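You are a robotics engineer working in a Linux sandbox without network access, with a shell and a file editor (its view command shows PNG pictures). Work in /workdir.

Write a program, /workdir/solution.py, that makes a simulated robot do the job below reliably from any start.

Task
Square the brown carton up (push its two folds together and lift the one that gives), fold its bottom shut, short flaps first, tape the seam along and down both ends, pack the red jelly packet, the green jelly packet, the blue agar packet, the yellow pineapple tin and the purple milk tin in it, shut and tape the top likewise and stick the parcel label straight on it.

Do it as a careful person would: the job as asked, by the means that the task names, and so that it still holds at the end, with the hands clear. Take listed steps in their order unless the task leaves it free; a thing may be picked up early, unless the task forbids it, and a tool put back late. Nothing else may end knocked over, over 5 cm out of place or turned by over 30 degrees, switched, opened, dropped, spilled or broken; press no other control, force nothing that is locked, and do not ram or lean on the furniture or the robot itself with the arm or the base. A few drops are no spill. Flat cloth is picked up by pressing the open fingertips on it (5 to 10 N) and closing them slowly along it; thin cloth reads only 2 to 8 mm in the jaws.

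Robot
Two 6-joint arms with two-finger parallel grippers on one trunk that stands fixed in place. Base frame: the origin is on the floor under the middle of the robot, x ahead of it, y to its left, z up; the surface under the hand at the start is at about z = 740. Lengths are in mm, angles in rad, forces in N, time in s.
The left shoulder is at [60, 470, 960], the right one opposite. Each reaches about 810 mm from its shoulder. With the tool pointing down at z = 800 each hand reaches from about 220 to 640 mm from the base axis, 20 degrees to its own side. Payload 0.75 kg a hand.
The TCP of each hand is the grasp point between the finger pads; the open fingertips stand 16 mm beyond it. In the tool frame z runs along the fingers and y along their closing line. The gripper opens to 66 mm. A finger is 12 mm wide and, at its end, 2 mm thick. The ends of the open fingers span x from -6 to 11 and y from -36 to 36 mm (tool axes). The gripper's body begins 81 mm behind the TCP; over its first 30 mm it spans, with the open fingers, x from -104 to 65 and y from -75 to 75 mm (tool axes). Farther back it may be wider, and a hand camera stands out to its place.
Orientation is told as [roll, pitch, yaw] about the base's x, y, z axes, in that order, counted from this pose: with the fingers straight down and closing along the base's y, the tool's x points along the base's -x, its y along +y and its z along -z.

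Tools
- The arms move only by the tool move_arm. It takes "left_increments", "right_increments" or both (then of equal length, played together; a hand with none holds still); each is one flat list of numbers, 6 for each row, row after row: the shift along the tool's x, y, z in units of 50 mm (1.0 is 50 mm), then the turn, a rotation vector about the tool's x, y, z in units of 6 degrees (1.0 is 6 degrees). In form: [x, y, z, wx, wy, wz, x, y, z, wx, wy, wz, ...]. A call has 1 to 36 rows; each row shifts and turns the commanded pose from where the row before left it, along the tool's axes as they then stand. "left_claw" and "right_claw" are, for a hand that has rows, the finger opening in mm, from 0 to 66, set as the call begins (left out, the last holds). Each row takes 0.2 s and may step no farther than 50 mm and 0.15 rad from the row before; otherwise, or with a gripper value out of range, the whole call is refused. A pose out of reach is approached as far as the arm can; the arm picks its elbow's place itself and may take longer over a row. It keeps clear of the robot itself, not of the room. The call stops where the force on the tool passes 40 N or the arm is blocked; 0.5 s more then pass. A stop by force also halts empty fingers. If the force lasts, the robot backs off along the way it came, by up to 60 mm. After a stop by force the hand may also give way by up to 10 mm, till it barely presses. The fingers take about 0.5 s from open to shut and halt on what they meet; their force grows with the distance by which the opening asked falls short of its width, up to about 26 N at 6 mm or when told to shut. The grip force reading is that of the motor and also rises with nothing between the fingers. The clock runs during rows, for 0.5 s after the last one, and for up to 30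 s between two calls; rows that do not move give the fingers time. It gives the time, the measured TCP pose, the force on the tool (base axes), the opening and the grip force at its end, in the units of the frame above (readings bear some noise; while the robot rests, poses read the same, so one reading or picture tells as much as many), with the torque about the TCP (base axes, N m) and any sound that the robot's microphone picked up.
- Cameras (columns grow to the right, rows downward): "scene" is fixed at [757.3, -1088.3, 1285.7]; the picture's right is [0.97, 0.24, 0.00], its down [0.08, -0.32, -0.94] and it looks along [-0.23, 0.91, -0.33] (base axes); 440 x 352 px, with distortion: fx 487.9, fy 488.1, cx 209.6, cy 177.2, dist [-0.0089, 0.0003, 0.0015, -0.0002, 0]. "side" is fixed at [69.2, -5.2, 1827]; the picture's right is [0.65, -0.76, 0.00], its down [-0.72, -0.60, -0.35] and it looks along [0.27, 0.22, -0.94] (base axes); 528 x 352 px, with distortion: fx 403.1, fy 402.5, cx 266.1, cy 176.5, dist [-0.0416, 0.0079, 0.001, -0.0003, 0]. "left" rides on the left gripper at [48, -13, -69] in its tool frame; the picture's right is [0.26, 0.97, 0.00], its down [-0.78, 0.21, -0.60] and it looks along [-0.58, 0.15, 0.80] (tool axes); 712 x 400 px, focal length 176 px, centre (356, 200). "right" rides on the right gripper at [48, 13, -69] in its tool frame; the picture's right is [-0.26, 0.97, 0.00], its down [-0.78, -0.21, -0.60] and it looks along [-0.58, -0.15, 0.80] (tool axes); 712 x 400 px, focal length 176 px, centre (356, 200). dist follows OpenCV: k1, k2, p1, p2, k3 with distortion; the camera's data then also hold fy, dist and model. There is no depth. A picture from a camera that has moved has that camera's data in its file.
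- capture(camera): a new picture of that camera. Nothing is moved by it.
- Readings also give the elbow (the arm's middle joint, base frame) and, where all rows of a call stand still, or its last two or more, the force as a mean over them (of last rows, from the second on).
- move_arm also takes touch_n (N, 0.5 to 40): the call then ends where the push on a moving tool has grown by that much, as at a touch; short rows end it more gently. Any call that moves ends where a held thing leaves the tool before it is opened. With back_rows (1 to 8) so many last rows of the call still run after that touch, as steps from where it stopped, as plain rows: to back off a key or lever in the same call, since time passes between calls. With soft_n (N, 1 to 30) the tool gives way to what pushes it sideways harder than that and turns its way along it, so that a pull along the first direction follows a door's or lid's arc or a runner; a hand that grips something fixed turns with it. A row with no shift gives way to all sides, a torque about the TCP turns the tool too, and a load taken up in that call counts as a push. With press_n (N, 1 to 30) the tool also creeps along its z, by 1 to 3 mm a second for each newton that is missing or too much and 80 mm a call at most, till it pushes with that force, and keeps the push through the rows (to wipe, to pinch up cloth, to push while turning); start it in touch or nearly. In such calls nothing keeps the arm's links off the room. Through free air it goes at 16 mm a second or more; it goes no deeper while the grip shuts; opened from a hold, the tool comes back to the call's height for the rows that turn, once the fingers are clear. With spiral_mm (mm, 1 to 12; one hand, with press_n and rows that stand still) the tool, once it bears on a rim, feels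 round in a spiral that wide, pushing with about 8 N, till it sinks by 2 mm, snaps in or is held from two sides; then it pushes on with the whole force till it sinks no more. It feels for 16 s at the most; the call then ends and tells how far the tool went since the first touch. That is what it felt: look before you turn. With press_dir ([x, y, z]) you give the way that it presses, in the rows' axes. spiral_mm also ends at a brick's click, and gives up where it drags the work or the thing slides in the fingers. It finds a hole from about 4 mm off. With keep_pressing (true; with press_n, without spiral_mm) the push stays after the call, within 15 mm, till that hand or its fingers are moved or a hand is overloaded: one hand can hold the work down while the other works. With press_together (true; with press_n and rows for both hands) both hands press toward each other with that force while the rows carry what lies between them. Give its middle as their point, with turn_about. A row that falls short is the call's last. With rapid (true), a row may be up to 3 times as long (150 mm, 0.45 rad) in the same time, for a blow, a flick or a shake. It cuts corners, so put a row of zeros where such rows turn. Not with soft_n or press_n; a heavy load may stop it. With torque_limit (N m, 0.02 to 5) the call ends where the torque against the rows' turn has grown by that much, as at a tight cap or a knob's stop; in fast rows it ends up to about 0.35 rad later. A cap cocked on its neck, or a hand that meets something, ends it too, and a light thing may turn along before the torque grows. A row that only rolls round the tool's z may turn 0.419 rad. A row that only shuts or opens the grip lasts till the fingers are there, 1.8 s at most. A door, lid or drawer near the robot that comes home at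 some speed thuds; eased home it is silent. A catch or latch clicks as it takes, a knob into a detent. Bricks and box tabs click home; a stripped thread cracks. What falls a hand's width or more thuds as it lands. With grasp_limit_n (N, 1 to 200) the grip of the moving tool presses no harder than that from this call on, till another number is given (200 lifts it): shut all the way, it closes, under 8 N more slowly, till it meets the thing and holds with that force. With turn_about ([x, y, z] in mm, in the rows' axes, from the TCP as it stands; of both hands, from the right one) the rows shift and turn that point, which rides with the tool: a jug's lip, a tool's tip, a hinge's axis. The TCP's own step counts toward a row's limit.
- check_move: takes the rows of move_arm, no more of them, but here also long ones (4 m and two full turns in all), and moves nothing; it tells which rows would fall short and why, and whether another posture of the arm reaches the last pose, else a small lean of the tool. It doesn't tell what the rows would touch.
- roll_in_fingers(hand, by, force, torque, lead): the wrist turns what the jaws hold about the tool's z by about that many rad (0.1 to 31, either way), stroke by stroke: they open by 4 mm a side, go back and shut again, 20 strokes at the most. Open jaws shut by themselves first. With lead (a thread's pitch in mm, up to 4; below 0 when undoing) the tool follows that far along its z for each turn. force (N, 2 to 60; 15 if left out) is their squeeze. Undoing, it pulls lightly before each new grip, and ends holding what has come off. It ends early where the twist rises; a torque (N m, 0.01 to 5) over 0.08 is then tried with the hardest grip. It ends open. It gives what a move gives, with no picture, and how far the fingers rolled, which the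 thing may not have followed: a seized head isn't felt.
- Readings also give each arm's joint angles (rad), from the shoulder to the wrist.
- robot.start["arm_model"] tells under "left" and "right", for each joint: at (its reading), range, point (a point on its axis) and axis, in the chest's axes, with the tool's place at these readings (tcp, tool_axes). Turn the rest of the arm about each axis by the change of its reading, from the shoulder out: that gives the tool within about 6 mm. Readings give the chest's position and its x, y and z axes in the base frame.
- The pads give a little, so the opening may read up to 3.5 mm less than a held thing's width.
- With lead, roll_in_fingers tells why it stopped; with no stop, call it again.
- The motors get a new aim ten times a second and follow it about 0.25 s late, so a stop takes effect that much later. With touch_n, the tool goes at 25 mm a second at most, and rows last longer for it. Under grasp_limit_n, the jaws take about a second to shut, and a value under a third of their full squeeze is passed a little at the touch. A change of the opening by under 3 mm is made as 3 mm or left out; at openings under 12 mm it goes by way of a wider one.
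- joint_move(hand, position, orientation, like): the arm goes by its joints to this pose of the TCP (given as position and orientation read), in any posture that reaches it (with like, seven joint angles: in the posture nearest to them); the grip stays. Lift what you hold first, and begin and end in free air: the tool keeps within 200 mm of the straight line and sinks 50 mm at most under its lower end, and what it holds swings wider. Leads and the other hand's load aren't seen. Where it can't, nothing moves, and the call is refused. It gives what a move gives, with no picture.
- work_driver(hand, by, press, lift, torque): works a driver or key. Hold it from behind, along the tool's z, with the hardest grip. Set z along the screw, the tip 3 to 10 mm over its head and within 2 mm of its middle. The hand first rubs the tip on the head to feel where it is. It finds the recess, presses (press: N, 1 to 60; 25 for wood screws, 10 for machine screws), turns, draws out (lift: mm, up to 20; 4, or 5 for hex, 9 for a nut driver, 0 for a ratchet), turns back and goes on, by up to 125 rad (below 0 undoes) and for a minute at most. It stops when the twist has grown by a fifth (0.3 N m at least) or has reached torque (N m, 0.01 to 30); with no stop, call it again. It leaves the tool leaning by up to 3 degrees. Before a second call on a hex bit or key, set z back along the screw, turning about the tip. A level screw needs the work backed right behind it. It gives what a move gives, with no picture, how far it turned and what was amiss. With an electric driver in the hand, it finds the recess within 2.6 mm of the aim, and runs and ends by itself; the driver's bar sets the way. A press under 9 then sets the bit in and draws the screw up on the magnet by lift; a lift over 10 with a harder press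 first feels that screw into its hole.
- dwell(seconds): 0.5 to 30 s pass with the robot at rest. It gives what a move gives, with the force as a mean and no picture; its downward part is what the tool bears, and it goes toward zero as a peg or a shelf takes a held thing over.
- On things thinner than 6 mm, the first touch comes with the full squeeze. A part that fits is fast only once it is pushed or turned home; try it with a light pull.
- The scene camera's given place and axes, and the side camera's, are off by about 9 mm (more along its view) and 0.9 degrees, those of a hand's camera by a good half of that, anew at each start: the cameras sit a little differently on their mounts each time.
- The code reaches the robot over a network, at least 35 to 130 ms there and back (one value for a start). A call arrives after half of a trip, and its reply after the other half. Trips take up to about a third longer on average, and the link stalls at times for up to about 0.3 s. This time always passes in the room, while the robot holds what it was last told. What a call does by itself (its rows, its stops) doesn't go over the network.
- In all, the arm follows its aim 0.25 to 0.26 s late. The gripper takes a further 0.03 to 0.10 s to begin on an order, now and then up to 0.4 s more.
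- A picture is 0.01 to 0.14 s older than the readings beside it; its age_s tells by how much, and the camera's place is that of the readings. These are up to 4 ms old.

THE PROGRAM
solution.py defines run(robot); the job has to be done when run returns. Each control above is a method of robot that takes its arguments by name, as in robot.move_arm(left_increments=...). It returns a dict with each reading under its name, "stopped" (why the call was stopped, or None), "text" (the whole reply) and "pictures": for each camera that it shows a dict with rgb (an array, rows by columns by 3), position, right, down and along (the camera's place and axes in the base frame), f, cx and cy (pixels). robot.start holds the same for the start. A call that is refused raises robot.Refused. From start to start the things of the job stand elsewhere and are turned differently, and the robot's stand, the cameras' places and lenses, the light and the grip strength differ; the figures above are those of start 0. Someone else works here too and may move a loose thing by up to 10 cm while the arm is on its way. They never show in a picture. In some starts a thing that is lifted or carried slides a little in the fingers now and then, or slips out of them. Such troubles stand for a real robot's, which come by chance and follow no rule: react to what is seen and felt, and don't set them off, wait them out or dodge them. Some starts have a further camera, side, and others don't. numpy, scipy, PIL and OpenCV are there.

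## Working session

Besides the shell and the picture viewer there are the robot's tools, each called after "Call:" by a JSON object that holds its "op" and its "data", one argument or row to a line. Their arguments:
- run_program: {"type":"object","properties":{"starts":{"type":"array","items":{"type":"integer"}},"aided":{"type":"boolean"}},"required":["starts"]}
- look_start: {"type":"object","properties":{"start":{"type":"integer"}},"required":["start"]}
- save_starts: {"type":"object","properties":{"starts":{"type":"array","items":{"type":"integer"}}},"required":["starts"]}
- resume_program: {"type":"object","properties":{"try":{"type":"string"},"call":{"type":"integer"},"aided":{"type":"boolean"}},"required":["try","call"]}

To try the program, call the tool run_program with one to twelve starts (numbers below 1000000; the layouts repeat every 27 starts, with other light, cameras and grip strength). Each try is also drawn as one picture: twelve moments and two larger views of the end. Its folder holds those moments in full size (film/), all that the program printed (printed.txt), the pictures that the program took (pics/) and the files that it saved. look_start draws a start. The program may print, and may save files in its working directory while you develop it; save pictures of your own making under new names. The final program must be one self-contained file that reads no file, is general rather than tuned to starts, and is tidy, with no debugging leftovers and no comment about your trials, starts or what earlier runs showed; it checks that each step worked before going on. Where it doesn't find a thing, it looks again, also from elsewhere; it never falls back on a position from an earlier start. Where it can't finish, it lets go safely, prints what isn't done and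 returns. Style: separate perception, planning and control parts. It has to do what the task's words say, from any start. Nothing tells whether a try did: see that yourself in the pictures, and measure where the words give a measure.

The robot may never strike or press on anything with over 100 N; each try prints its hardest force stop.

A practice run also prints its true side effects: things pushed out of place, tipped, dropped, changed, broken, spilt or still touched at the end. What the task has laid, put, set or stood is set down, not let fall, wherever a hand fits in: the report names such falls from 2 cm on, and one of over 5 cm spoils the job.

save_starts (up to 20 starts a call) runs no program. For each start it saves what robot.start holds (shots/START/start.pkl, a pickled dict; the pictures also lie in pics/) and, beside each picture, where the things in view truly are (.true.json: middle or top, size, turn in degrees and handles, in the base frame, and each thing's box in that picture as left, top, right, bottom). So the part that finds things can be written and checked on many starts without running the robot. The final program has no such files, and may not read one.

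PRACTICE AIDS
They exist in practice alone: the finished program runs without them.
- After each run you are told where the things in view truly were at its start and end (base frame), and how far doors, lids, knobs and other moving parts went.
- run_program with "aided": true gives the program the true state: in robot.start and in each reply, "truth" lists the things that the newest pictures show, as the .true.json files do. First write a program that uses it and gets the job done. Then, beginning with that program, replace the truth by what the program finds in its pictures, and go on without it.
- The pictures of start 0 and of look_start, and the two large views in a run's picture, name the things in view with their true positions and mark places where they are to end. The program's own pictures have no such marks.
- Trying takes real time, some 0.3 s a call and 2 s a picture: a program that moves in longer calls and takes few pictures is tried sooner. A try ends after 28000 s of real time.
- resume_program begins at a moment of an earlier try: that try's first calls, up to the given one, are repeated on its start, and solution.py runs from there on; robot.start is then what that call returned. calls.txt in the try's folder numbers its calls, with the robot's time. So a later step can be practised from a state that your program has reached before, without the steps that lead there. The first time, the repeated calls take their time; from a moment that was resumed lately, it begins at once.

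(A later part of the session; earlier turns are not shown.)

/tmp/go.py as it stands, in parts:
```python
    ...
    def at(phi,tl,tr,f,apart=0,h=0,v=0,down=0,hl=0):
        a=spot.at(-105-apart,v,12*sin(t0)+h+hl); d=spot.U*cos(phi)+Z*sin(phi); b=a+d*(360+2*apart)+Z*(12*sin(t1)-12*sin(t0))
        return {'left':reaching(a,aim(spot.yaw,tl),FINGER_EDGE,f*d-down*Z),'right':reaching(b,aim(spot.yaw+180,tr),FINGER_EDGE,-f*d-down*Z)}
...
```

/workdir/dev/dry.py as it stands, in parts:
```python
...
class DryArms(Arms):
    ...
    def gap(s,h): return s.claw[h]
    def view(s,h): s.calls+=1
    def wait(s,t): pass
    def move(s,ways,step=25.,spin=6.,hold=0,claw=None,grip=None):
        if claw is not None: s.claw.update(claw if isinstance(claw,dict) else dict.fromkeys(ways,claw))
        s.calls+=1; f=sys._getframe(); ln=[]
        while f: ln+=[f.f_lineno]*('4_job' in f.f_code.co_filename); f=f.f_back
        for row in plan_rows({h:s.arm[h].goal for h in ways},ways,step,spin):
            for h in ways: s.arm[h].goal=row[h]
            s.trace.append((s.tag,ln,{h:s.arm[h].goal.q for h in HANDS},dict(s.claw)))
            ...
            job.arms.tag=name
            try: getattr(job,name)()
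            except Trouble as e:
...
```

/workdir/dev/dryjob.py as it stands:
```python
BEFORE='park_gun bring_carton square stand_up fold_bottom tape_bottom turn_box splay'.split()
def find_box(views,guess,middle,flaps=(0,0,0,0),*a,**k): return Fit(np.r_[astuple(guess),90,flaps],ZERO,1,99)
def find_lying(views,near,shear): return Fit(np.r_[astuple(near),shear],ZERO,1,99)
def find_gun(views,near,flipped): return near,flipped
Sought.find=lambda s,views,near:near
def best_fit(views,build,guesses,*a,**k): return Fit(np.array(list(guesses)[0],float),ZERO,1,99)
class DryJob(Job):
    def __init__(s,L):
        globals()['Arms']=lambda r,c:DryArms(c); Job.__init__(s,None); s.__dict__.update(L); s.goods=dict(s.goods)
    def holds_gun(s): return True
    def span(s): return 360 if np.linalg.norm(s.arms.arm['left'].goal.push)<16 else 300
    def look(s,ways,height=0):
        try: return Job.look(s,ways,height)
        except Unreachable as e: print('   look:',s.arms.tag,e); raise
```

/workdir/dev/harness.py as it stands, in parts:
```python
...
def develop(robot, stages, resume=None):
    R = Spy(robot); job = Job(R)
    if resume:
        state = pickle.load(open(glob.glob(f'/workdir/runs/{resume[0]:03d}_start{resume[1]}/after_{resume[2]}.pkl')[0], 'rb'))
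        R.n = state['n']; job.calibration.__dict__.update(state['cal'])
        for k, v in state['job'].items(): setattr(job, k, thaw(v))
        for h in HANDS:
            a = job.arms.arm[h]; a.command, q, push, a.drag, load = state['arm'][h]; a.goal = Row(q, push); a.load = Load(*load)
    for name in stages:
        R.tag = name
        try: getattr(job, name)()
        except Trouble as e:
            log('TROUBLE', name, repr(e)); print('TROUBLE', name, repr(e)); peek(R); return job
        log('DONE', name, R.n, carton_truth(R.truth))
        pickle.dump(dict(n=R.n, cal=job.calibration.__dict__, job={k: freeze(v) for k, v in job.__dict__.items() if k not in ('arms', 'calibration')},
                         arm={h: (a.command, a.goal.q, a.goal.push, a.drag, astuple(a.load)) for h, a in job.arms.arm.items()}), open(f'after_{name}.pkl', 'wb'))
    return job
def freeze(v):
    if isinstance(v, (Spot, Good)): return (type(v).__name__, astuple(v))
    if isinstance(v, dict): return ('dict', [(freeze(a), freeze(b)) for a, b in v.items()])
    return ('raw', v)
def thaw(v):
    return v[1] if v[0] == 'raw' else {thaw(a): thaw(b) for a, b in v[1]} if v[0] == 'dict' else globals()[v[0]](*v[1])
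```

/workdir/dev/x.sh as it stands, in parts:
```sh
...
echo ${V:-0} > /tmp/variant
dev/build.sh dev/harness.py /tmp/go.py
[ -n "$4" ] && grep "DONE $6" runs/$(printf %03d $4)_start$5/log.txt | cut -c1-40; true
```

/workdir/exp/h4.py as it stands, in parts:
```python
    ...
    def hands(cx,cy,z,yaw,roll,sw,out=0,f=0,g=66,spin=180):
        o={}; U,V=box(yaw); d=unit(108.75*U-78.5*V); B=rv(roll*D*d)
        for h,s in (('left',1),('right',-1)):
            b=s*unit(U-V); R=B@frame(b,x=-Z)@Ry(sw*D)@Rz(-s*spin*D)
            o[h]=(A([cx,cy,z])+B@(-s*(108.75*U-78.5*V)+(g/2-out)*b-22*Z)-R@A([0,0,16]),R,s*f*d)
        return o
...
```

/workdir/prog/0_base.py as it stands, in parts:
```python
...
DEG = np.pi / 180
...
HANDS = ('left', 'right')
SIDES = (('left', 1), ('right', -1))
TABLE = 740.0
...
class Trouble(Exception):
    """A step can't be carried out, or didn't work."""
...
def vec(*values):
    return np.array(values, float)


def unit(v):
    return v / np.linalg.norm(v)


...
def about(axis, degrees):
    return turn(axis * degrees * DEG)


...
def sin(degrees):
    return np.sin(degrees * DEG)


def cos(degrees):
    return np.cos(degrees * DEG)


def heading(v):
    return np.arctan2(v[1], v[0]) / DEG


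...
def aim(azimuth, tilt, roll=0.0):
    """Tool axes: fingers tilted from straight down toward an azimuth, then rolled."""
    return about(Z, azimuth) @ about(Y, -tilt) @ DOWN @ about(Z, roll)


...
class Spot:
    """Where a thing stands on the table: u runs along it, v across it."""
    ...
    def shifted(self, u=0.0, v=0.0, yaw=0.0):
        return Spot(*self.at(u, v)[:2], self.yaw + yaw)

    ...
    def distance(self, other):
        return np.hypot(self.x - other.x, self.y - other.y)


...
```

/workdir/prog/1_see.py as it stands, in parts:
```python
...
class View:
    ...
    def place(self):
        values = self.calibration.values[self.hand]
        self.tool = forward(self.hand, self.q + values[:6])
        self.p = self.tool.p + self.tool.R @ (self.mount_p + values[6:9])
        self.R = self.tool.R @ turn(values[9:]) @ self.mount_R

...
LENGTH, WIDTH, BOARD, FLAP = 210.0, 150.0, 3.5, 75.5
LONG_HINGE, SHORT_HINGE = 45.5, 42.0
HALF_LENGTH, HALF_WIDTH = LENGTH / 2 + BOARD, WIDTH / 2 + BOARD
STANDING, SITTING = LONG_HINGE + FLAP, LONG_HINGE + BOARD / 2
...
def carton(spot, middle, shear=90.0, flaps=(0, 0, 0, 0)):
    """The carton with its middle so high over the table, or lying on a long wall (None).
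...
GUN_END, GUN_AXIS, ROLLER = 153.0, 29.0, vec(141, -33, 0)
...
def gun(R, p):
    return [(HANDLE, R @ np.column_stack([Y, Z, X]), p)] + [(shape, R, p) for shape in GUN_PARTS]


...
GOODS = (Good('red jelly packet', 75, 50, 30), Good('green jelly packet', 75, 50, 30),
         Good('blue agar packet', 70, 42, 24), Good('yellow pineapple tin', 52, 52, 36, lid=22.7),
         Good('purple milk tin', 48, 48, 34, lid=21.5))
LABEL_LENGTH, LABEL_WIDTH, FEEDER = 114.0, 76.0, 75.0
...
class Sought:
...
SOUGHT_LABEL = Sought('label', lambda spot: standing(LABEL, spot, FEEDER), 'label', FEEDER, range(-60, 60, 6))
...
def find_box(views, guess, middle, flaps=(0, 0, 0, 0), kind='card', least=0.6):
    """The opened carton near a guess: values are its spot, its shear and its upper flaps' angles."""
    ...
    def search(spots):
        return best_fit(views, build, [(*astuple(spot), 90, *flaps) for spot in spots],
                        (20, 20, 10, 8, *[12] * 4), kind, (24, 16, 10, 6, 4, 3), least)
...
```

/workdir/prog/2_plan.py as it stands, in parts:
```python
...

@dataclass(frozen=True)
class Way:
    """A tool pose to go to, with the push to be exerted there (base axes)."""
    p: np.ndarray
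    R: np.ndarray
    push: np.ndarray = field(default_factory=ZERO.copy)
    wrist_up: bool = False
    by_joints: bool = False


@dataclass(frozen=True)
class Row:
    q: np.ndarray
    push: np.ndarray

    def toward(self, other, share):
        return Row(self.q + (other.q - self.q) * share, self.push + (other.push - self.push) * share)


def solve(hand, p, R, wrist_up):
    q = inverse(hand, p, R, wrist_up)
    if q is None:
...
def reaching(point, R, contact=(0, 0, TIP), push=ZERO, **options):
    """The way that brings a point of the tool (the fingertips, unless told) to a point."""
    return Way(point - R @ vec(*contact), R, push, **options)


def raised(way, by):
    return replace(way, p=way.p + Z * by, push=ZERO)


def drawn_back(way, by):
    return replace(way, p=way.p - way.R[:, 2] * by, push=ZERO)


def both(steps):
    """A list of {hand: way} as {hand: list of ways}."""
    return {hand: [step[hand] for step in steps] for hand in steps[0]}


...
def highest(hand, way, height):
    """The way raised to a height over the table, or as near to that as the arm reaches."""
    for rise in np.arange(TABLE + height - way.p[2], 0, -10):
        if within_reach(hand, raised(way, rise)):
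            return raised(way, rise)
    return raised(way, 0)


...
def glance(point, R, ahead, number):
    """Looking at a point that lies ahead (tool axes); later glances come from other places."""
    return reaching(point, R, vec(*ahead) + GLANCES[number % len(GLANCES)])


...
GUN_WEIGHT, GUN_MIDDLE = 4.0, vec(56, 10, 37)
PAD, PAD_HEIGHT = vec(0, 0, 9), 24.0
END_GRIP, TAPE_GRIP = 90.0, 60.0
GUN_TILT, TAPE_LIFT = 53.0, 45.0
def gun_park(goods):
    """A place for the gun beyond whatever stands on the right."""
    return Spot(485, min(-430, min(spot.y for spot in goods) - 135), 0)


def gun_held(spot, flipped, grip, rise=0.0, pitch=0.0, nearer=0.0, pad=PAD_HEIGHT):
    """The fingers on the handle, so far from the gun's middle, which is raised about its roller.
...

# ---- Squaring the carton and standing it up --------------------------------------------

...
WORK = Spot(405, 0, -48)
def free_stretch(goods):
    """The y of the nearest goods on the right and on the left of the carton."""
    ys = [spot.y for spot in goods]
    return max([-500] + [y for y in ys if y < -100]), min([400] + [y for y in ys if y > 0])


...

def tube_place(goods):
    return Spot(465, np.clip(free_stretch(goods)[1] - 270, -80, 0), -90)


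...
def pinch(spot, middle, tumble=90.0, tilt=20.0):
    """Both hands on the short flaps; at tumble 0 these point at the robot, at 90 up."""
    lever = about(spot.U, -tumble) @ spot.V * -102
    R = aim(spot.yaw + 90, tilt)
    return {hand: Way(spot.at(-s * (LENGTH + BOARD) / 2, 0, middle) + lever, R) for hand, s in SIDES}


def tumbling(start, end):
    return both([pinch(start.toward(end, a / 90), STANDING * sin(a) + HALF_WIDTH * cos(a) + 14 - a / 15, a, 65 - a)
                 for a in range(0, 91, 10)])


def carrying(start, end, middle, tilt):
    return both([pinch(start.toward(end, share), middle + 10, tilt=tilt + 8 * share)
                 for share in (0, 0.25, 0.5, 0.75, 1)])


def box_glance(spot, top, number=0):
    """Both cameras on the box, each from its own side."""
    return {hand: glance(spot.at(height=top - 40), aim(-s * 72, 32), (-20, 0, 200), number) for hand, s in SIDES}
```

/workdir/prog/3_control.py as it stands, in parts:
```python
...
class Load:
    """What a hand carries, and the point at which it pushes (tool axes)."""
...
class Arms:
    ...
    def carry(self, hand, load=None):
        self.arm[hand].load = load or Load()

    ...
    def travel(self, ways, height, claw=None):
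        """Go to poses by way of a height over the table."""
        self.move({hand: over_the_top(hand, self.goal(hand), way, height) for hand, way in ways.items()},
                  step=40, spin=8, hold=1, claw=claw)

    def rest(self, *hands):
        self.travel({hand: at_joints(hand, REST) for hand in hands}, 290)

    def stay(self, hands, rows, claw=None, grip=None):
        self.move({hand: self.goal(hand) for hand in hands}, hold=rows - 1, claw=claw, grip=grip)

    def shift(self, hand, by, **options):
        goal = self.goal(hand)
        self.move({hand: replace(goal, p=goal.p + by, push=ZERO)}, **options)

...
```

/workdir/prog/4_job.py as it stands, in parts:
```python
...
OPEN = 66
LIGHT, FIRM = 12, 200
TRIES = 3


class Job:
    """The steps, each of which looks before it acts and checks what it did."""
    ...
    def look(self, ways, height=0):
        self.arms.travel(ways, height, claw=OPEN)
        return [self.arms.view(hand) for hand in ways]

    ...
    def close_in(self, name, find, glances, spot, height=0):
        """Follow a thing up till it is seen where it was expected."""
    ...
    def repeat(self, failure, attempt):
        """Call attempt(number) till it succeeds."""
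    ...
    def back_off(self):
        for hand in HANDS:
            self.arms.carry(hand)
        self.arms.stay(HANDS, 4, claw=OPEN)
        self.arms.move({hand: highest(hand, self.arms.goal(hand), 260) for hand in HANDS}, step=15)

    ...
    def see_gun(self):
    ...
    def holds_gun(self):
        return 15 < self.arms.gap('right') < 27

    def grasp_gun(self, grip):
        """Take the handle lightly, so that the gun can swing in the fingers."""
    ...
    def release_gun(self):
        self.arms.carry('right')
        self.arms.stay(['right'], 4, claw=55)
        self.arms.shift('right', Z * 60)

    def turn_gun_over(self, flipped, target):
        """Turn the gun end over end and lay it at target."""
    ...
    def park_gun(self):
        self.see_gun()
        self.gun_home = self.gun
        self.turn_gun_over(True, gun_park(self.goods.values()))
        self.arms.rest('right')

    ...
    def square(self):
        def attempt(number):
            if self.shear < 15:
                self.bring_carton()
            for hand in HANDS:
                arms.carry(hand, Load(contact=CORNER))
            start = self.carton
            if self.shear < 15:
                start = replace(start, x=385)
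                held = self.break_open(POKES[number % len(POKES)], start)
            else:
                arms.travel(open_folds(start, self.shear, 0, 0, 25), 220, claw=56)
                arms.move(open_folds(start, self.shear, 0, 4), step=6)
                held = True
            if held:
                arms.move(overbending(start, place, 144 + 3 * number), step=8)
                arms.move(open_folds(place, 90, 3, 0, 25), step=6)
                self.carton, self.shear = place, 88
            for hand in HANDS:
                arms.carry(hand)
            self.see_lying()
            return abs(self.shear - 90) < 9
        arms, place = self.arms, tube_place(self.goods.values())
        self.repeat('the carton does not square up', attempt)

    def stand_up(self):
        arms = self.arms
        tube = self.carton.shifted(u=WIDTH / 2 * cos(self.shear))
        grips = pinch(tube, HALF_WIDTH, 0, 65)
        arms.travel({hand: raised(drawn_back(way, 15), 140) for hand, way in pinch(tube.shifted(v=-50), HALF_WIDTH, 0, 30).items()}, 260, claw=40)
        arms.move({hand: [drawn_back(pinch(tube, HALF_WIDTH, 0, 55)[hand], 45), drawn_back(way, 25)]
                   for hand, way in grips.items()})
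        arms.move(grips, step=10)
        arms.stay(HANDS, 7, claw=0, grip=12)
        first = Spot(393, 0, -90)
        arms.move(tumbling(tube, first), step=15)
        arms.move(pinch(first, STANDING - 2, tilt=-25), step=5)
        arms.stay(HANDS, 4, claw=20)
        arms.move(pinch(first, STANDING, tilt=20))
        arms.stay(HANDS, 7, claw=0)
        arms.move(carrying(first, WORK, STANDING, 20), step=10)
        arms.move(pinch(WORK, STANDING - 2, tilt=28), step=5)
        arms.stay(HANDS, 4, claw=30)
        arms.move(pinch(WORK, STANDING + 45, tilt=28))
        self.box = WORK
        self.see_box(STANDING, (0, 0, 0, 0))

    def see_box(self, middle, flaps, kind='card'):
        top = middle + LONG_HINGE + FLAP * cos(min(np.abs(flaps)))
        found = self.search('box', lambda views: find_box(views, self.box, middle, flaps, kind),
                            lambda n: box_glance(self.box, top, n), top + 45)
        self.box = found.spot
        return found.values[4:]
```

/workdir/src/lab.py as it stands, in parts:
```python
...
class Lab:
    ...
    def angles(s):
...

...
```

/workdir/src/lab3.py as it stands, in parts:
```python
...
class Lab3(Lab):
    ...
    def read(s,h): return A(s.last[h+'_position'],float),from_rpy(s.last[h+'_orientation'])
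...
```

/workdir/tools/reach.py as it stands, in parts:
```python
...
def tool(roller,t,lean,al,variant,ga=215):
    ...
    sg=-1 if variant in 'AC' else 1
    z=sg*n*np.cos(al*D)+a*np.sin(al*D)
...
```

```bash
cd /workdir; grep -n "def frame" -A8 src/*.py | head -14; grep -n "def swing" -A12 src/lab3.py | cut -c1-200; python3 - <<'E'
p='prog/2_plan.py'; s=open(p).read()
s=s.replace('''def tube_place(goods):
    return Spot(465, np.clip(free_stretch(goods)[1] - 270, -80, 0), -90)''','''def tube_place(goods, label):
    return Spot(465, np.clip(min(free_stretch(goods)[1] - 280, label.y - 350), -95, 0), -90)''')
s=s.replace('''# ---- Squaring the carton and standing it up''','''def gun_taking(spot):
    """The flipped gun swings to its working angle, and from there on turns with the hand."""
    return [gun_held(spot, True, TAPE_GRIP, rise, min(0, 90 - GUN_TILT - rise), -rise / 4)
            for rise in (0, 12, 25, 37, 45, 65)]


def gun_upright(spot):
    return reaching(spot.at(-90, 0, 270), aim(spot.yaw, GUN_TILT), PAD)


# ---- Squaring the carton and standing it up''')
a=s.index('def box_glance(')
s=s[:a]+'''def box_glance(spot, top, number=0):
    """Both cameras on the box, each from its own side."""
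    return {hand: glance(spot.at(height=top - 40), aim(-s * 72, 32), (-20, 0, 200), number) for hand, s in SIDES}


# ---- Flaps -----------------------------------------------------------------------------

@dataclass(frozen=True)
class Box:
    """The opened carton: the left hand has the short flap at -u and the long flap at +v."""
    spot: Spot
    middle: float

    @property
    def top(self):
        return self.middle + LONG_HINGE + BOARD / 2

    def tips(self, u, v, over, azimuth, tilt, down=0.0):
        """The fingertips so far over the shut box's top."""
        return reaching(self.spot.at(u, v, self.top + over), aim(azimuth, tilt), push=-down * Z)

    def on_flap(self, hand, long, angle, radius, R, force=0.0, face=1):
        """The fingertips on a flap's outer (1) or inner (-1) face."""
        s = dict(SIDES)[hand]
        out, side, hinge = (s * self.spot.V, WIDTH, LONG_HINGE) if long else (-s * self.spot.U, LENGTH, SHORT_HINGE)
        normal = face * (out * cos(angle) + Z * sin(angle))
        point = (self.spot.at(height=self.middle + hinge - 1) + out * (side + BOARD) / 2
                 + radius * (Z * cos(angle) - out * sin(angle)) + 6.5 * normal)
        return reaching(point, R, push=-force * normal)

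    def straddling(self, states):
        """Both hands, closing along the box; a state is u, v, height over the top and tilt."""
        return both([{hand: self.tips(-s * u, v, over, self.spot.yaw + 90, tilt) for hand, s in SIDES}
                     for u, v, over, tilt in states])


OVER_SHORT_FLAP = ((156, 10, 87, 25),)
SHORT_FLAP_IN = ((156, 22, 42, 18), (135, 22, 37, 18), (108, 22, 27, 18), (100, 22, 7, 18), (101, 22, -30, 18),
                 (103, 22, -30, 18))
OFF_SHORT_FLAP = ((99, 22, 22, 18), (120, 10, 92, 25))


def folding_long(box, hand, start):
    """Closed fingers push a long flap from outside until it lies flat."""
    R = aim(-dict(SIDES)[hand] * 90, 45)
    return [box.on_flap(hand, True, angle, 56, R, np.interp(angle, (-60, 0, 12, 88), (0, 1.5, 3, 6)))
            for angle in range(start, 91, 15)]


def outside_long(box, hand, v, over):
    """Over a long flap's edge and down on its outer side."""
    s = dict(SIDES)[hand]
    return [box.tips(-s * 20, s * v, 100, -s * 90, 45), box.tips(0, s * v, over, -s * 90, 45)]


def off_long(box, hand):
    s = dict(SIDES)[hand]
    return [box.tips(0, s * 30, 42, -s * 90, 45), box.tips(-s * 30, s * 60, 95, -s * 90, 45)]


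def splaying(box, long):
    """From inside, the flaps are bent outward to make room for the hands."""
    def axes(hand):
        return aim(-60 if hand == 'left' else 70, 35) if long else aim(box.spot.yaw + 90, 22)
    steps = [{hand: box.on_flap(hand, long, angle, 55, axes(hand), 2 * (angle <= 0), -1) for hand in HANDS}
             for angle in (20, 0, -20, -40, -60, -80)]
    return both([{hand: raised(way, 45) for hand, way in steps[0].items()}] + steps
                + [{hand: raised(way, 85) for hand, way in steps[-2].items()}])


def on_short(box, hand, angle, radius):
    force = np.interp(angle, (-60, 0, 90), (0, 1.5, 2))
    return box.on_flap(hand, False, angle, radius, aim(-dict(SIDES)[hand] * 90, 50), force)


def folding_short(box):
    """The splayed short flaps of the full box are pushed in with closed fingers."""
    outside = [{hand: box.tips(-s * 192, 0, over, -s * 90, 50) for hand, s in SIDES} for over in (115, 14)]
    return both(outside + [{hand: on_short(box, hand, angle, min(62, 63 - angle / 6)) for hand in HANDS}
                           for angle in (-65, -45, -30, -15, 0, 20, 40, 60, 80, 100, 114)])


def bridging(box):
    """The right hand's open fingers come down on both short flaps."""
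    return [box.tips(u, -35, over, box.spot.yaw + 90, 22) for u, over in ((27, 66), (19, 31), (13, 11), (2, -2), (0, -13))]


# ---- Taping ----------------------------------------------------------------------------

# The roller's way: u, v, height over the top, the gun's lean, push along u, push down.
UP_FIRST_END = ((-121, 0, -6, 0, 11, 0), (-122, 0, -4, 5, 2, 0), (-122, 0, 21, 8, 1, 0), (-97, 0, 21, 8, 0, 0))
ONTO_SEAM = ((-97, 0, 12, 8, 0, 14),)
SEAM_START = ((-70, 0, 12, 8, 2.5, 13),)
ALONG_SEAM = ((0, 0, 12, 15, 2.5, 13), (96, 0, 12, 45, 2.5, 9))
DOWN_SECOND_END = ((100, 0, 13, 58, 3, 0), (138, 0, 13, 62, 3, 0), (138, 0, -11, 66, 1, 2), (121, 0, -13, 68, -8, 1),
                   (121, 0, -58, 68, -8, 2))
CUTTING = ((121, 0, -56, 34, -5, 0),)
OFF_SECOND_END = ((160, 0, -56, 40, 0, 0), (190, -100, 41, 20, 0, 0))
AT_FIRST_END = ((-123, 0, -57, 0, 0, 0), (-121, 0, -57, -3, 11, 0))


def to_first_end(box):
    return ((-150, -140, 160 - box.top, 0, 0, 0), (-150, -60, max(-57, 75 - box.top), 0, 0, 0), (-140, 0, -57, 0, 0, 0))


def rolling(box, hold, states):
    spot = box.spot
    return [reaching(spot.at(u, v, box.top + over), about(spot.V, lean) @ aim(spot.yaw + 90, hold.tilt), hold.roller,
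                     along * spot.U - down * Z) for u, v, over, lean, along, down in states]


def landing(box):
    """The left hand's open fingers press both long flaps down, then lean out of the gun's way."""
    yaw = box.spot.yaw
    return [box.tips(30, 0, over, yaw + swivel, tilt, down) for over, swivel, tilt, down in (
        (85, -18, 28, 0), (46, -18, 28, 2), (8, -18, 28, 8), (7, -42, 35, 6), (7, -60, 50, 6), (5, -65, 55, 17))]


def making_way(box):
    yaw = box.spot.yaw
    return [box.tips(30, 0, 9, yaw - 65, 55), box.tips(30, 15, 51, yaw - 65, 55), box.tips(-10, 110, 91, yaw - 52, 55)]


def steadying(box):
    return [box.tips(-35, 0, over, box.spot.yaw - 27, 45, down) for over, down in ((61, 0), (16, 0), (5, 4), (3, 20))]


SHOWING_GUN = reaching(vec(400, -235, TABLE + 270), aim(75, GUN_TILT), PAD)


def gun_glance(number):
    return {'left': glance(SHOWING_GUN.p - 60 * Z, aim(-80, 55), (-30, 0, 250), number)}


# ---- Turning the box over --------------------------------------------------------------

def by_corners(spot, middle, roll, pitch, apart=1.0, squeeze=0.0, spin=180.0):
    """Open fingers astride two opposite corners; the box is rolled about the line between them."""
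    diagonal = HALF_LENGTH * spot.U - HALF_WIDTH * spot.V
    rolled = about(unit(diagonal), roll)
    ways = {}
    for hand, s in SIDES:
        inward = s * unit(spot.U - spot.V)
        R = rolled @ aim(heading(inward), 90 - pitch, -s * spin)
        point = spot.at(height=middle) + rolled @ (-s * diagonal + (33 - apart) * inward - 22 * Z)
        ways[hand] = reaching(point, R, push=s * squeeze * unit(diagonal))
    return ways


def turning_over(start, end):
    aloft = Spot(415, 5, -52)
    return both([by_corners(start, STANDING + 25, 0, 33, squeeze=12)]
                + [by_corners(aloft, 195, roll, 30 - roll / 3, squeeze=12) for roll in range(0, 181, 15)]
                + [by_corners(end, middle, 180, -35, squeeze=12) for middle in (140, 65)])


def turned_over(spot):
    return spot.shifted(yaw=-2 * np.arctan2(HALF_WIDTH, HALF_LENGTH) / DEG)


# ---- Packing ---------------------------------------------------------------------------

FLOOR = 2 * BOARD


@dataclass(frozen=True)
class Cell:
    """A good's place in the box, and how the hand tilts along it and leans off its wall."""
    u: float
    v: float
    tilt: float
    lean: float


CELLS = dict(zip(GOODS, (Cell(60, 29, 28, 15), Cell(60, -29, 28, -15), Cell(-64, -26, 8, -8),
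                         Cell(-68, 28, 8, 15), Cell(-6, 15, 0, 15))))


def nearer_hand(spot):
    return 'left' if spot.y > 0 else 'right'


def picking(good, spot, others):
    """The fingers across a packet; across a tin they come where they have most room."""
    def way(azimuth):
        return Way(spot.at(height=good.height - 1), aim(azimuth, CELLS[good].tilt))

    def room(azimuth):
        fingers = [spot.at() + k * way(azimuth).R[:, 1] for k in (-48, 48)]
        return min([45] + [np.linalg.norm(finger - other.at()) - 30 for finger in fingers for other in others])
    if not good.lid:
        return way(spot.yaw)
    usual = -80 if nearer_hand(spot) == 'left' else -20
    return way(max((usual + k for k in (0, 20, -20, 40, -40, 60)), key=room))


def packing(box, good):
    cell, spot = CELLS[good], box.spot
    upright = aim(spot.yaw, cell.tilt)
    middle = upright.T @ vec(0, 0, 1 - good.height / 2)
    height = FLOOR + good.height / 2 + good.width / 2 * sin(abs(cell.lean)) + 3
    return reaching(spot.at(cell.u, cell.v, height), about(spot.U, cell.lean) @ upright, middle)


# ---- The label -------------------------------------------------------------------------

LABEL_V, LABEL_BITE = -30.0, 12.0


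def at_label(spot, u, height, tilt=70):
    """The left fingers, one above the other, pointing along the label."""
    return reaching(spot.at(u, 0, height), aim(spot.yaw, tilt, 90), wrist_up=True)


def peeling(label):
    end = LABEL_BITE - LABEL_LENGTH / 2
    return [at_label(label, end - back, FEEDER + up) for back, up in ((45, 22), (0, 2), (30, 12), (100, 42), (120, 102))]


def laying_label(box):
    """The drooping far end touches first; the hand then sinks and draws back."""
    line = box.spot.shifted(v=LABEL_V)
    return [at_label(line, u, box.top + over, tilt) for u, over, tilt in (
        (-26, 95, 70), (-26, 58, 70), (-32, 40, 68), (-40, 23, 65), (-44, 6, 62),
        (-44, 13, 62), (-80, 17, 62), (-130, 65, 62))]


def dabbing(box, u):
    return [box.tips(u, LABEL_V + v, over, box.spot.yaw + 90, 20, down)
            for v in (-18, 18) for over, down in ((14, 0), (2, 7), (14, 0))]
'''
open(p,'w').write(s)

p='prog/1_see.py'; s=open(p).read()
s=s.replace('''@dataclass(frozen=True)
class Good:''','''@dataclass(frozen=True)
class Hold:
    """How the gun lies in the fingers: its angle to them, and its middle in the tool's axes."""
    tilt: float
    x: float
    z: float

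    @property
    def R(self):
        return about(Y, self.tilt - 90)

    @property
    def roller(self):
        return vec(self.x, 0, self.z) + self.R @ ROLLER

    def model(self, tool):
        return gun(tool.R @ self.R, tool.p + tool.R @ vec(self.x, 0, self.z))


@dataclass(frozen=True)
class Good:''')
open(p,'w').write(s)

p='prog/4_job.py'; s=open(p).read()
s=s.replace("tube_place(self.goods.values())","tube_place(self.goods.values(), self.label)")
a=s.index('    def stand_up(')
s=s[:a]+'''    def stand_up(self):
        arms = self.arms
        tube = self.carton.shifted(u=WIDTH / 2 * cos(self.shear))
        grips = pinch(tube, HALF_WIDTH, 0, 65)
        arms.travel({hand: raised(drawn_back(way, 15), 140) for hand, way in pinch(tube.shifted(v=-50), HALF_WIDTH, 0, 30).items()}, 260, claw=40)
        arms.move({hand: [drawn_back(pinch(tube, HALF_WIDTH, 0, 55)[hand], 45), drawn_back(way, 25)]
                   for hand, way in grips.items()})
        arms.move(grips, step=10)
        arms.stay(HANDS, 7, claw=0, grip=LIGHT)
        first = Spot(393, 0, -90)
        arms.move(tumbling(tube, first), step=15)
        arms.move(pinch(first, STANDING - 2, tilt=-25), step=5)
        arms.stay(HANDS, 4, claw=20)
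        self.box = Box(first, STANDING)
        self.carry_box()

    # ---- The opened box ----------------------------------------------------------------

    def see_box(self, flaps, kind='card', hands=HANDS):
        """Update the box's place; gives its upper flaps' angles."""
        box = self.box
        top = box.top + FLAP * max(0, cos(min(np.abs(flaps))))

        def glances(number):
            return {hand: way for hand, way in box_glance(box.spot, top, number).items() if hand in hands}
        found = self.search('box', lambda views: find_box(views, box.spot, box.middle, flaps, kind), glances, top + 45)
        self.box = replace(box, spot=found.spot)
        return found.values[4:]

    def carry_box(self):
        """The fingers stand open astride the upright short flaps: take the box to the work place."""
        arms, start, middle = self.arms, self.box.spot, self.box.middle
        arms.move(pinch(start, middle, tilt=20))
        arms.stay(HANDS, 7, claw=0, grip=LIGHT)
        arms.move(carrying(start, WORK, middle, 20), step=10)
        arms.move(pinch(WORK, middle - 2, tilt=28), step=5)
        arms.stay(HANDS, 4, claw=30)
        arms.move(pinch(WORK, middle + 45, tilt=28))
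        self.box = Box(WORK, middle)

    def centre_box(self):
        def attempt(number):
            if not centred():
                self.arms.travel(pinch(self.box.spot, self.box.middle + 50), self.box.top + 120, claw=44)
                self.carry_box()
                self.see_box(UPRIGHT)
            return centred()

        def centred():
            return self.box.spot.distance(WORK) < 18 and abs(self.box.spot.yaw - WORK.yaw) < 6
        self.see_box(UPRIGHT)
        self.repeat('the box cannot be brought to the work place', attempt)

    def fold_bottom(self):
        def short_flaps(number):
            arms.travel({hand: ways[0] for hand, ways in self.box.straddling(OVER_SHORT_FLAP).items()}, 255, claw=OPEN)
            arms.move(self.box.straddling(SHORT_FLAP_IN), step=12)
            arms.stay(HANDS, 11, claw=0, grip=LIGHT)
            creased = all(arms.gap(hand) > 3.5 for hand in HANDS)
            arms.stay(HANDS, 4, claw=50)
            arms.move(self.box.straddling(OFF_SHORT_FLAP), step=15)
            self.see_box((0, 100, 0, 100))
            return creased

        def long_flaps(number):
            outside = {hand: outside_long(self.box, hand, 100, 56) for hand in HANDS}
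            arms.travel({hand: ways[0] for hand, ways in outside.items()}, 270, claw=4)
            arms.move(outside, step=15)
            arms.move({hand: folding_long(self.box, hand, 0) for hand in HANDS}, step=7)
            return self.let_long_flaps_go()
        arms = self.arms
        self.centre_box()
        self.repeat('the short bottom flaps do not stay down', short_flaps)
        self.repeat('the long bottom flaps do not fold', long_flaps)

    def let_long_flaps_go(self):
        self.arms.wait(5)
        self.arms.move({hand: off_long(self.box, hand) for hand in HANDS}, step=10)
        return min(self.see_box(AJAR)[::2]) > 38

    # ---- Taping ------------------------------------------------------------------------

    def take_gun(self):
        def attempt(number):
            self.see_gun()
            if not self.flipped:
                self.turn_gun_over(True, self.gun_place)
            if self.grasp_gun(TAPE_GRIP):
                taking = gun_taking(self.gun)
                arms.move({'right': taking[1:-1]}, step=15)
                arms.stay(['right'], 3, claw=0, grip=FIRM)
                arms.move({'right': taking[-1]}, step=15)
                arms.carry('right', Load(GUN_WEIGHT, GUN_MIDDLE))
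                arms.move({'right': [raised(taking[-1], 40), gun_upright(self.gun), SHOWING_GUN]}, step=20, hold=1)
            if self.holds_gun():
                return True
            self.release_gun()
        arms = self.arms
        self.repeat('the tape gun cannot be picked up', attempt)
        self.see_hold()

    def see_hold(self):
        self.look(gun_glance(0), 290)
        self.arms.view('right')
        self.hold = Hold(53, 51, 41)
        self.arms.carry('right', Load(GUN_WEIGHT, GUN_MIDDLE, self.hold.roller))

    def put_gun_down(self):
        arms, taking = self.arms, gun_taking(self.gun_place)
        arms.move({'right': [gun_upright(self.gun_place), raised(taking[-1], 40), taking[-1]]}, step=20)
        arms.carry('right', Load(GUN_WEIGHT / 3))
        arms.move({'right': taking[-2::-1]}, step=15, claw=0, grip=LIGHT)
        self.release_gun()
        self.gun = self.gun_place

    def draw_tape(self):
        arms, box = self.arms, self.box

        def roll(states, **options):
            arms.move({'right': rolling(box, self.hold, states)}, **options)
        arms.travel({'left': landing(box)[0]}, box.top + 100, claw=OPEN)
        arms.move({'left': landing(box)[1:]}, step=6, spin=3.5)
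        roll(to_first_end(box))
        roll(AT_FIRST_END, step=5, hold=3)
        roll(UP_FIRST_END, step=6)
        roll(ONTO_SEAM, step=4, hold=2)
        roll(SEAM_START, step=7)
        arms.move({'left': making_way(box)}, step=10)
        roll(ALONG_SEAM, step=7)
        arms.move({'left': steadying(box)[:2]}, step=15)
        arms.move({'left': steadying(box)[2:]}, step=4)
        roll(DOWN_SECOND_END, step=5)
        roll(CUTTING, step=5, spin=3)
        roll(OFF_SECOND_END, step=15)
        arms.move({'left': steadying(box)[1::-1]}, step=12)

    def tape(self):
        self.take_gun()
        self.see_box(AJAR, hands=['left'])
        self.draw_tape()
        self.put_gun_down()
        self.see_box(SHUT, 'taped card')

    # ---- Turning the box over and filling it -------------------------------------------

    def turn_box(self):
        arms, spot = self.arms, self.box.spot
        arms.travel(by_corners(spot, STANDING + 100, 0, 35, 70, spin=0), 240, claw=OPEN)
        arms.move(both([by_corners(spot, STANDING + 100, 0, 35, 70, spin=spin) for spin in (60, 120, 180)]), spin=8)
        arms.move(both([by_corners(spot, STANDING, 0, 35, apart) for apart in (45, 4)]), step=10)
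        arms.move(by_corners(spot, STANDING, 0, 35, squeeze=12), hold=2)
        arms.move(turning_over(spot, WORK))
        arms.move(by_corners(WORK, SITTING - 2, 180, -35, squeeze=12), step=5)
        arms.move(both([by_corners(WORK, SITTING - 2, 180, -35, 2), by_corners(WORK, SITTING + 13, 180, -35, 50)]), step=7)
        arms.move(by_corners(WORK, 200, 180, -45, 60))
        self.box = Box(turned_over(WORK), SITTING)
        self.centre_box()

    def splay(self):
        arms = self.arms
        for long in (False, True):
            ways = splaying(self.box, long)
            arms.travel({hand: w[0] for hand, w in ways.items()}, 200, claw=4)
            arms.move({hand: w[1:-1] for hand, w in ways.items()}, step=8, hold=5)
            arms.move({hand: w[-1] for hand, w in ways.items()}, step=15)
        self.see_box(SPLAYED)

    def see_good(self, good):
        def glances(spot, number):
            way = picking(good, spot, [])
            return {nearer_hand(spot): glance(way.p, way.R, (0, 0, 85), number)}
        self.goods[good] = self.close_in(good.name, lambda views, spot: find_good(views, good, spot), glances,
                                         self.goods[good], 215)

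    def pack(self, good):
        def attempt(number):
            self.see_good(good)
            spot = self.goods[good]
            hand = nearer_hand(spot)
            way = picking(good, spot, [other for name, other in self.goods.items() if name != good])
            arms.move({hand: raised(way, 45)})
            arms.move({hand: way}, step=12)
            arms.stay([hand], 8, claw=0, grip=10)
            if holds(hand):
                arms.carry(hand, Load(1))
                cell = packing(self.box, good)
                arms.move({hand: [raised(way, 30), highest(hand, way, 215), highest(hand, cell, 215), raised(cell, 50)]}, step=30, spin=7)
            if not holds(hand):
                self.back_off()
                return False
            arms.move({hand: cell}, step=10)
            arms.carry(hand)
            arms.stay([hand], 3, claw=good.width + 6)
            arms.move({hand: [drawn_back(cell, 30), highest(hand, cell, 190)]}, step=20)
            arms.view(hand)
            return True

        def holds(hand):
            return -5 < arms.gap(hand) - good.width < 4
        arms = self.arms
        self.repeat(f'the {good.name} cannot be packed', attempt)
        del self.goods[good]

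    def fill(self):
        self.splay()
        for good in GOODS:
            hand = nearer_hand(self.goods[good])
            self.arms.rest(*(other for other in HANDS if other != hand))
            self.pack(good)

    def fold_top(self):
        arms = self.arms
        self.see_box(SPLAYED)
        box = self.box
        short, bridge = folding_short(box), bridging(box)
        arms.travel({hand: ways[0] for hand, ways in short.items()}, 210, claw=4)
        arms.move({hand: ways[1] for hand, ways in short.items()})
        arms.move({hand: ways[2:] for hand, ways in short.items()}, step=10, hold=10)
        arms.move({'left': on_short(box, 'left', 97, 40), 'right': [box.tips(66, 0, 6, 90, 50), box.tips(80, 0, 66, 90, 50)]}, step=15)
        arms.move({'right': bridge[:2]}, claw=OPEN)
        arms.move({'right': bridge[2:]}, step=8)
        arms.move({'left': [box.tips(-75, 0, 16, -90, 50), box.tips(-110, 0, 96, -90, 50), *outside_long(box, 'left', 165, 20)]}, step=20)
        far = folding_long(box, 'left', -60)
        arms.move({'left': far + [replace(far[-1], push=-14 * Z)]}, step=8)
        arms.move({'right': [raised(bridge[-1], 80), outside_long(box, 'right', 165, 20)[0]]}, step=20)
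        arms.move({'right': outside_long(box, 'right', 165, 20)[1]}, claw=4)
        arms.move({'right': folding_long(box, 'right', -60)}, step=8)
        if not self.let_long_flaps_go():
            raise Trouble('the top flaps do not fold')

    def return_gun(self):
        self.arms.rest('left')
        self.see_gun()
        self.turn_gun_over(False, self.gun_home)
        self.arms.rest('right')

    # ---- The label ---------------------------------------------------------------------

    def see_label(self):
        def glances(spot, number):
            return {'left': glance(spot.at(height=FEEDER), aim(spot.yaw, 30), (0, 0, 90), number)}
        self.label = self.close_in('label', SOUGHT_LABEL.find, glances, self.label, 220)

    def stick_label(self):
        arms, box = self.arms, self.box
        self.see_label()
        peel, lay = peeling(self.label), laying_label(box)
        arms.move({'left': [raised(peel[0], 60), peel[0]]}, claw=24)
        arms.move({'left': peel[1]}, step=8)
        arms.stay(['left'], 8, claw=0, grip=FIRM)
        arms.move({'left': peel[2:]}, step=7)
        arms.view('left')
        arms.move({'left': lay[0], 'right': box.tips(120, -100, 165, 60, 20)}, claw={'right': 44})
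        arms.move({'left': lay[1:5]}, step=5)
        arms.move({'right': raised(dabbing(box, 28)[0], 45)})
        arms.move({'right': dabbing(box, 28)}, step=5)
        arms.move({'left': lay[5]}, claw=12, hold=3)
        arms.move({'left': lay[6:]}, step=8)
        arms.move({'right': dabbing(box, -28)}, step=5)
        arms.shift('right', 100 * Z)
        arms.view('right')
'''
s=s.replace("TRIES = 3\n","TRIES = 3\nUPRIGHT, SPLAYED, AJAR, SHUT = (0,) * 4, (-48,) * 4, (55, 85, 55, 85), (90,) * 4\n",1)
s=s.replace("""        self.gun_home = self.gun
        self.turn_gun_over(True, gun_park(self.goods.values()))""","""        self.gun_home, self.gun_place = self.gun, gun_park(self.goods.values())
        self.turn_gun_over(True, self.gun_place)""")
open(p,'w').write(s)
p='dev/harness.py'; s=open(p).read()
s=s.replace("if isinstance(v, (Spot, Good)): return (type(v).__name__, astuple(v))","if isinstance(v, Box): return ('Box', (freeze(v.spot), v.middle))\n    if isinstance(v, (Spot, Good, Hold)): return (type(v).__name__, astuple(v))")
s=s.replace("def thaw(v):\n","def thaw(v):\n    if v[0] == 'Box': return Box(thaw(v[1][0]), v[1][1])\n")
s=s.replace("        R.tag = name\n        try: getattr(job, name)()","        R.tag = name\n        try: getattr(job, name.rstrip('12'))()")
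open(p,'w').write(s)
p='dev/dry.py'; s=open(p).read()
s=s.replace("getattr(job,name)()","getattr(job,name.rstrip('12'))()")
open(p,'w').write(s)
E
cat >> dev/dryjob.py <<'E'
def find_good(views,good,near): return near
BEFORE.append('tape1')
DryArms.gap=lambda s,h: s.fake
DryArms.fake=8
_pack=Job.pack
def pack(s,g): s.arms.fake=g.width; _pack(s,g)
Job.pack=pack
E
python3 dev/dry.py "park_gun square stand_up fold_bottom tape1 turn_box fill fold_top tape2 return_gun stick_label" 2>&1 | awk '!s[$2 $3 $4 $5 $6 $NF]++' | head -60
```

```text
src/lab.py:12:def frame(z,y=None,x=None):
src/lab.py-13-    z=unit(z)
src/lab.py-14-    if y is not None: y=unit(A(y,float)-z*np.dot(y,z)); x=np.cross(y,z)
src/lab.py-15-    else: x=unit(A(x,float)-z*np.dot(x,z)); y=np.cross(z,x)
src/lab.py-16-    return np.stack([x,y,z],1)
src/lab.py-17-def aim(az,tilt,roll=0):
src/lab.py-18-    """tool leaning tilt deg from straight down toward azimuth az, rolled about its z"""
src/lab.py-19-    return Rz(az*D)@rv([0,-tilt*D,0])@R0@Rz(roll*D)
src/lab.py-20-_p=print
80:    def swing(s,h,p,R,flip=False,**kw):
81-        q1=ik(h,p,R,flip); q0=s.q[h]
82-        if margin(q1)<.02: raise Fault(f'swing unreachable {h} {p} {q1}')
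83-        n=int(np.ceil(np.abs(q1-q0).max()/.06))
84-        s.joint_way=[q0+(q1-q0)*k/n for k in range(1,n+1)]
85-        r=s.move(**{h:[fk(h,q)[:2] for q in s.joint_way]},step=999,turn=9,**kw); s.joint_way=None; return r
86-    def claw(s,h,g,n=4,**kw): return s.move(**{h:(*s.des[h],s.F[h]),h+'_claw':g},hold=n-1,tag='claw',**kw)
87-    def by(s,h,d,**kw): return s.move(**{h:(s.des[h][0]+d,s.des[h][1])},**kw)
88-    def wait(s,t): s.last=s.r.dwell(seconds=t); s.n+=1; s.log()
89-def resume(robot,run,n,off=None):
90-    f=open(sorted(__import__('glob').glob(f'/workdir/runs/{run:03d}_*'))[0]+'/state.pkl','rb'); L=Lab3(robot,off)
91-    while True:
92-        try: k,c,r=pickle.load(f)
('park_gun', 'r reach') 7 layout 13 line [140]
('square', 'l reach') 15 layout 4 line [203, 76, 211]
('square', 'l feeder') -3 layout 25 line [204, 76, 211]
('square', 'l green') 4 layout 7 line [204, 76, 211]
('square', 'r purple') 7 layout 14 line [175, 197, 76, 211]
('square', 'r platform') 4 layout 15 line [160, 191, 76, 211]
('stand_up', 'l reach') 4 layout 0 line [223]
('stand_up', 'l platform') -2 layout 7 line [220]
('stand_up', 'r reach') 4 layout 0 line [223]
('stand_up', 'r platform') -2 layout 1 line [220]
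('fill', 'hands') 4 layout 0 line [376, 417]
('fill', 'l reach') 14 layout 0 line [26, 33, 43, 384, 389, 76, 413, 421]
('fill', 'l feeder') -14 layout 19 line [394, 76, 413, 421]
('fill', 'l platform') 14 layout 23 line [394, 76, 413, 421]
('fill', 'r reach') 14 layout 0 line [399, 76, 413, 421]
('fold_top', 'hands') 3 layout 0 line [436]
('stick_label', 'l platform') 0 layout 0 line [470]
calls 274 rows 2395
```

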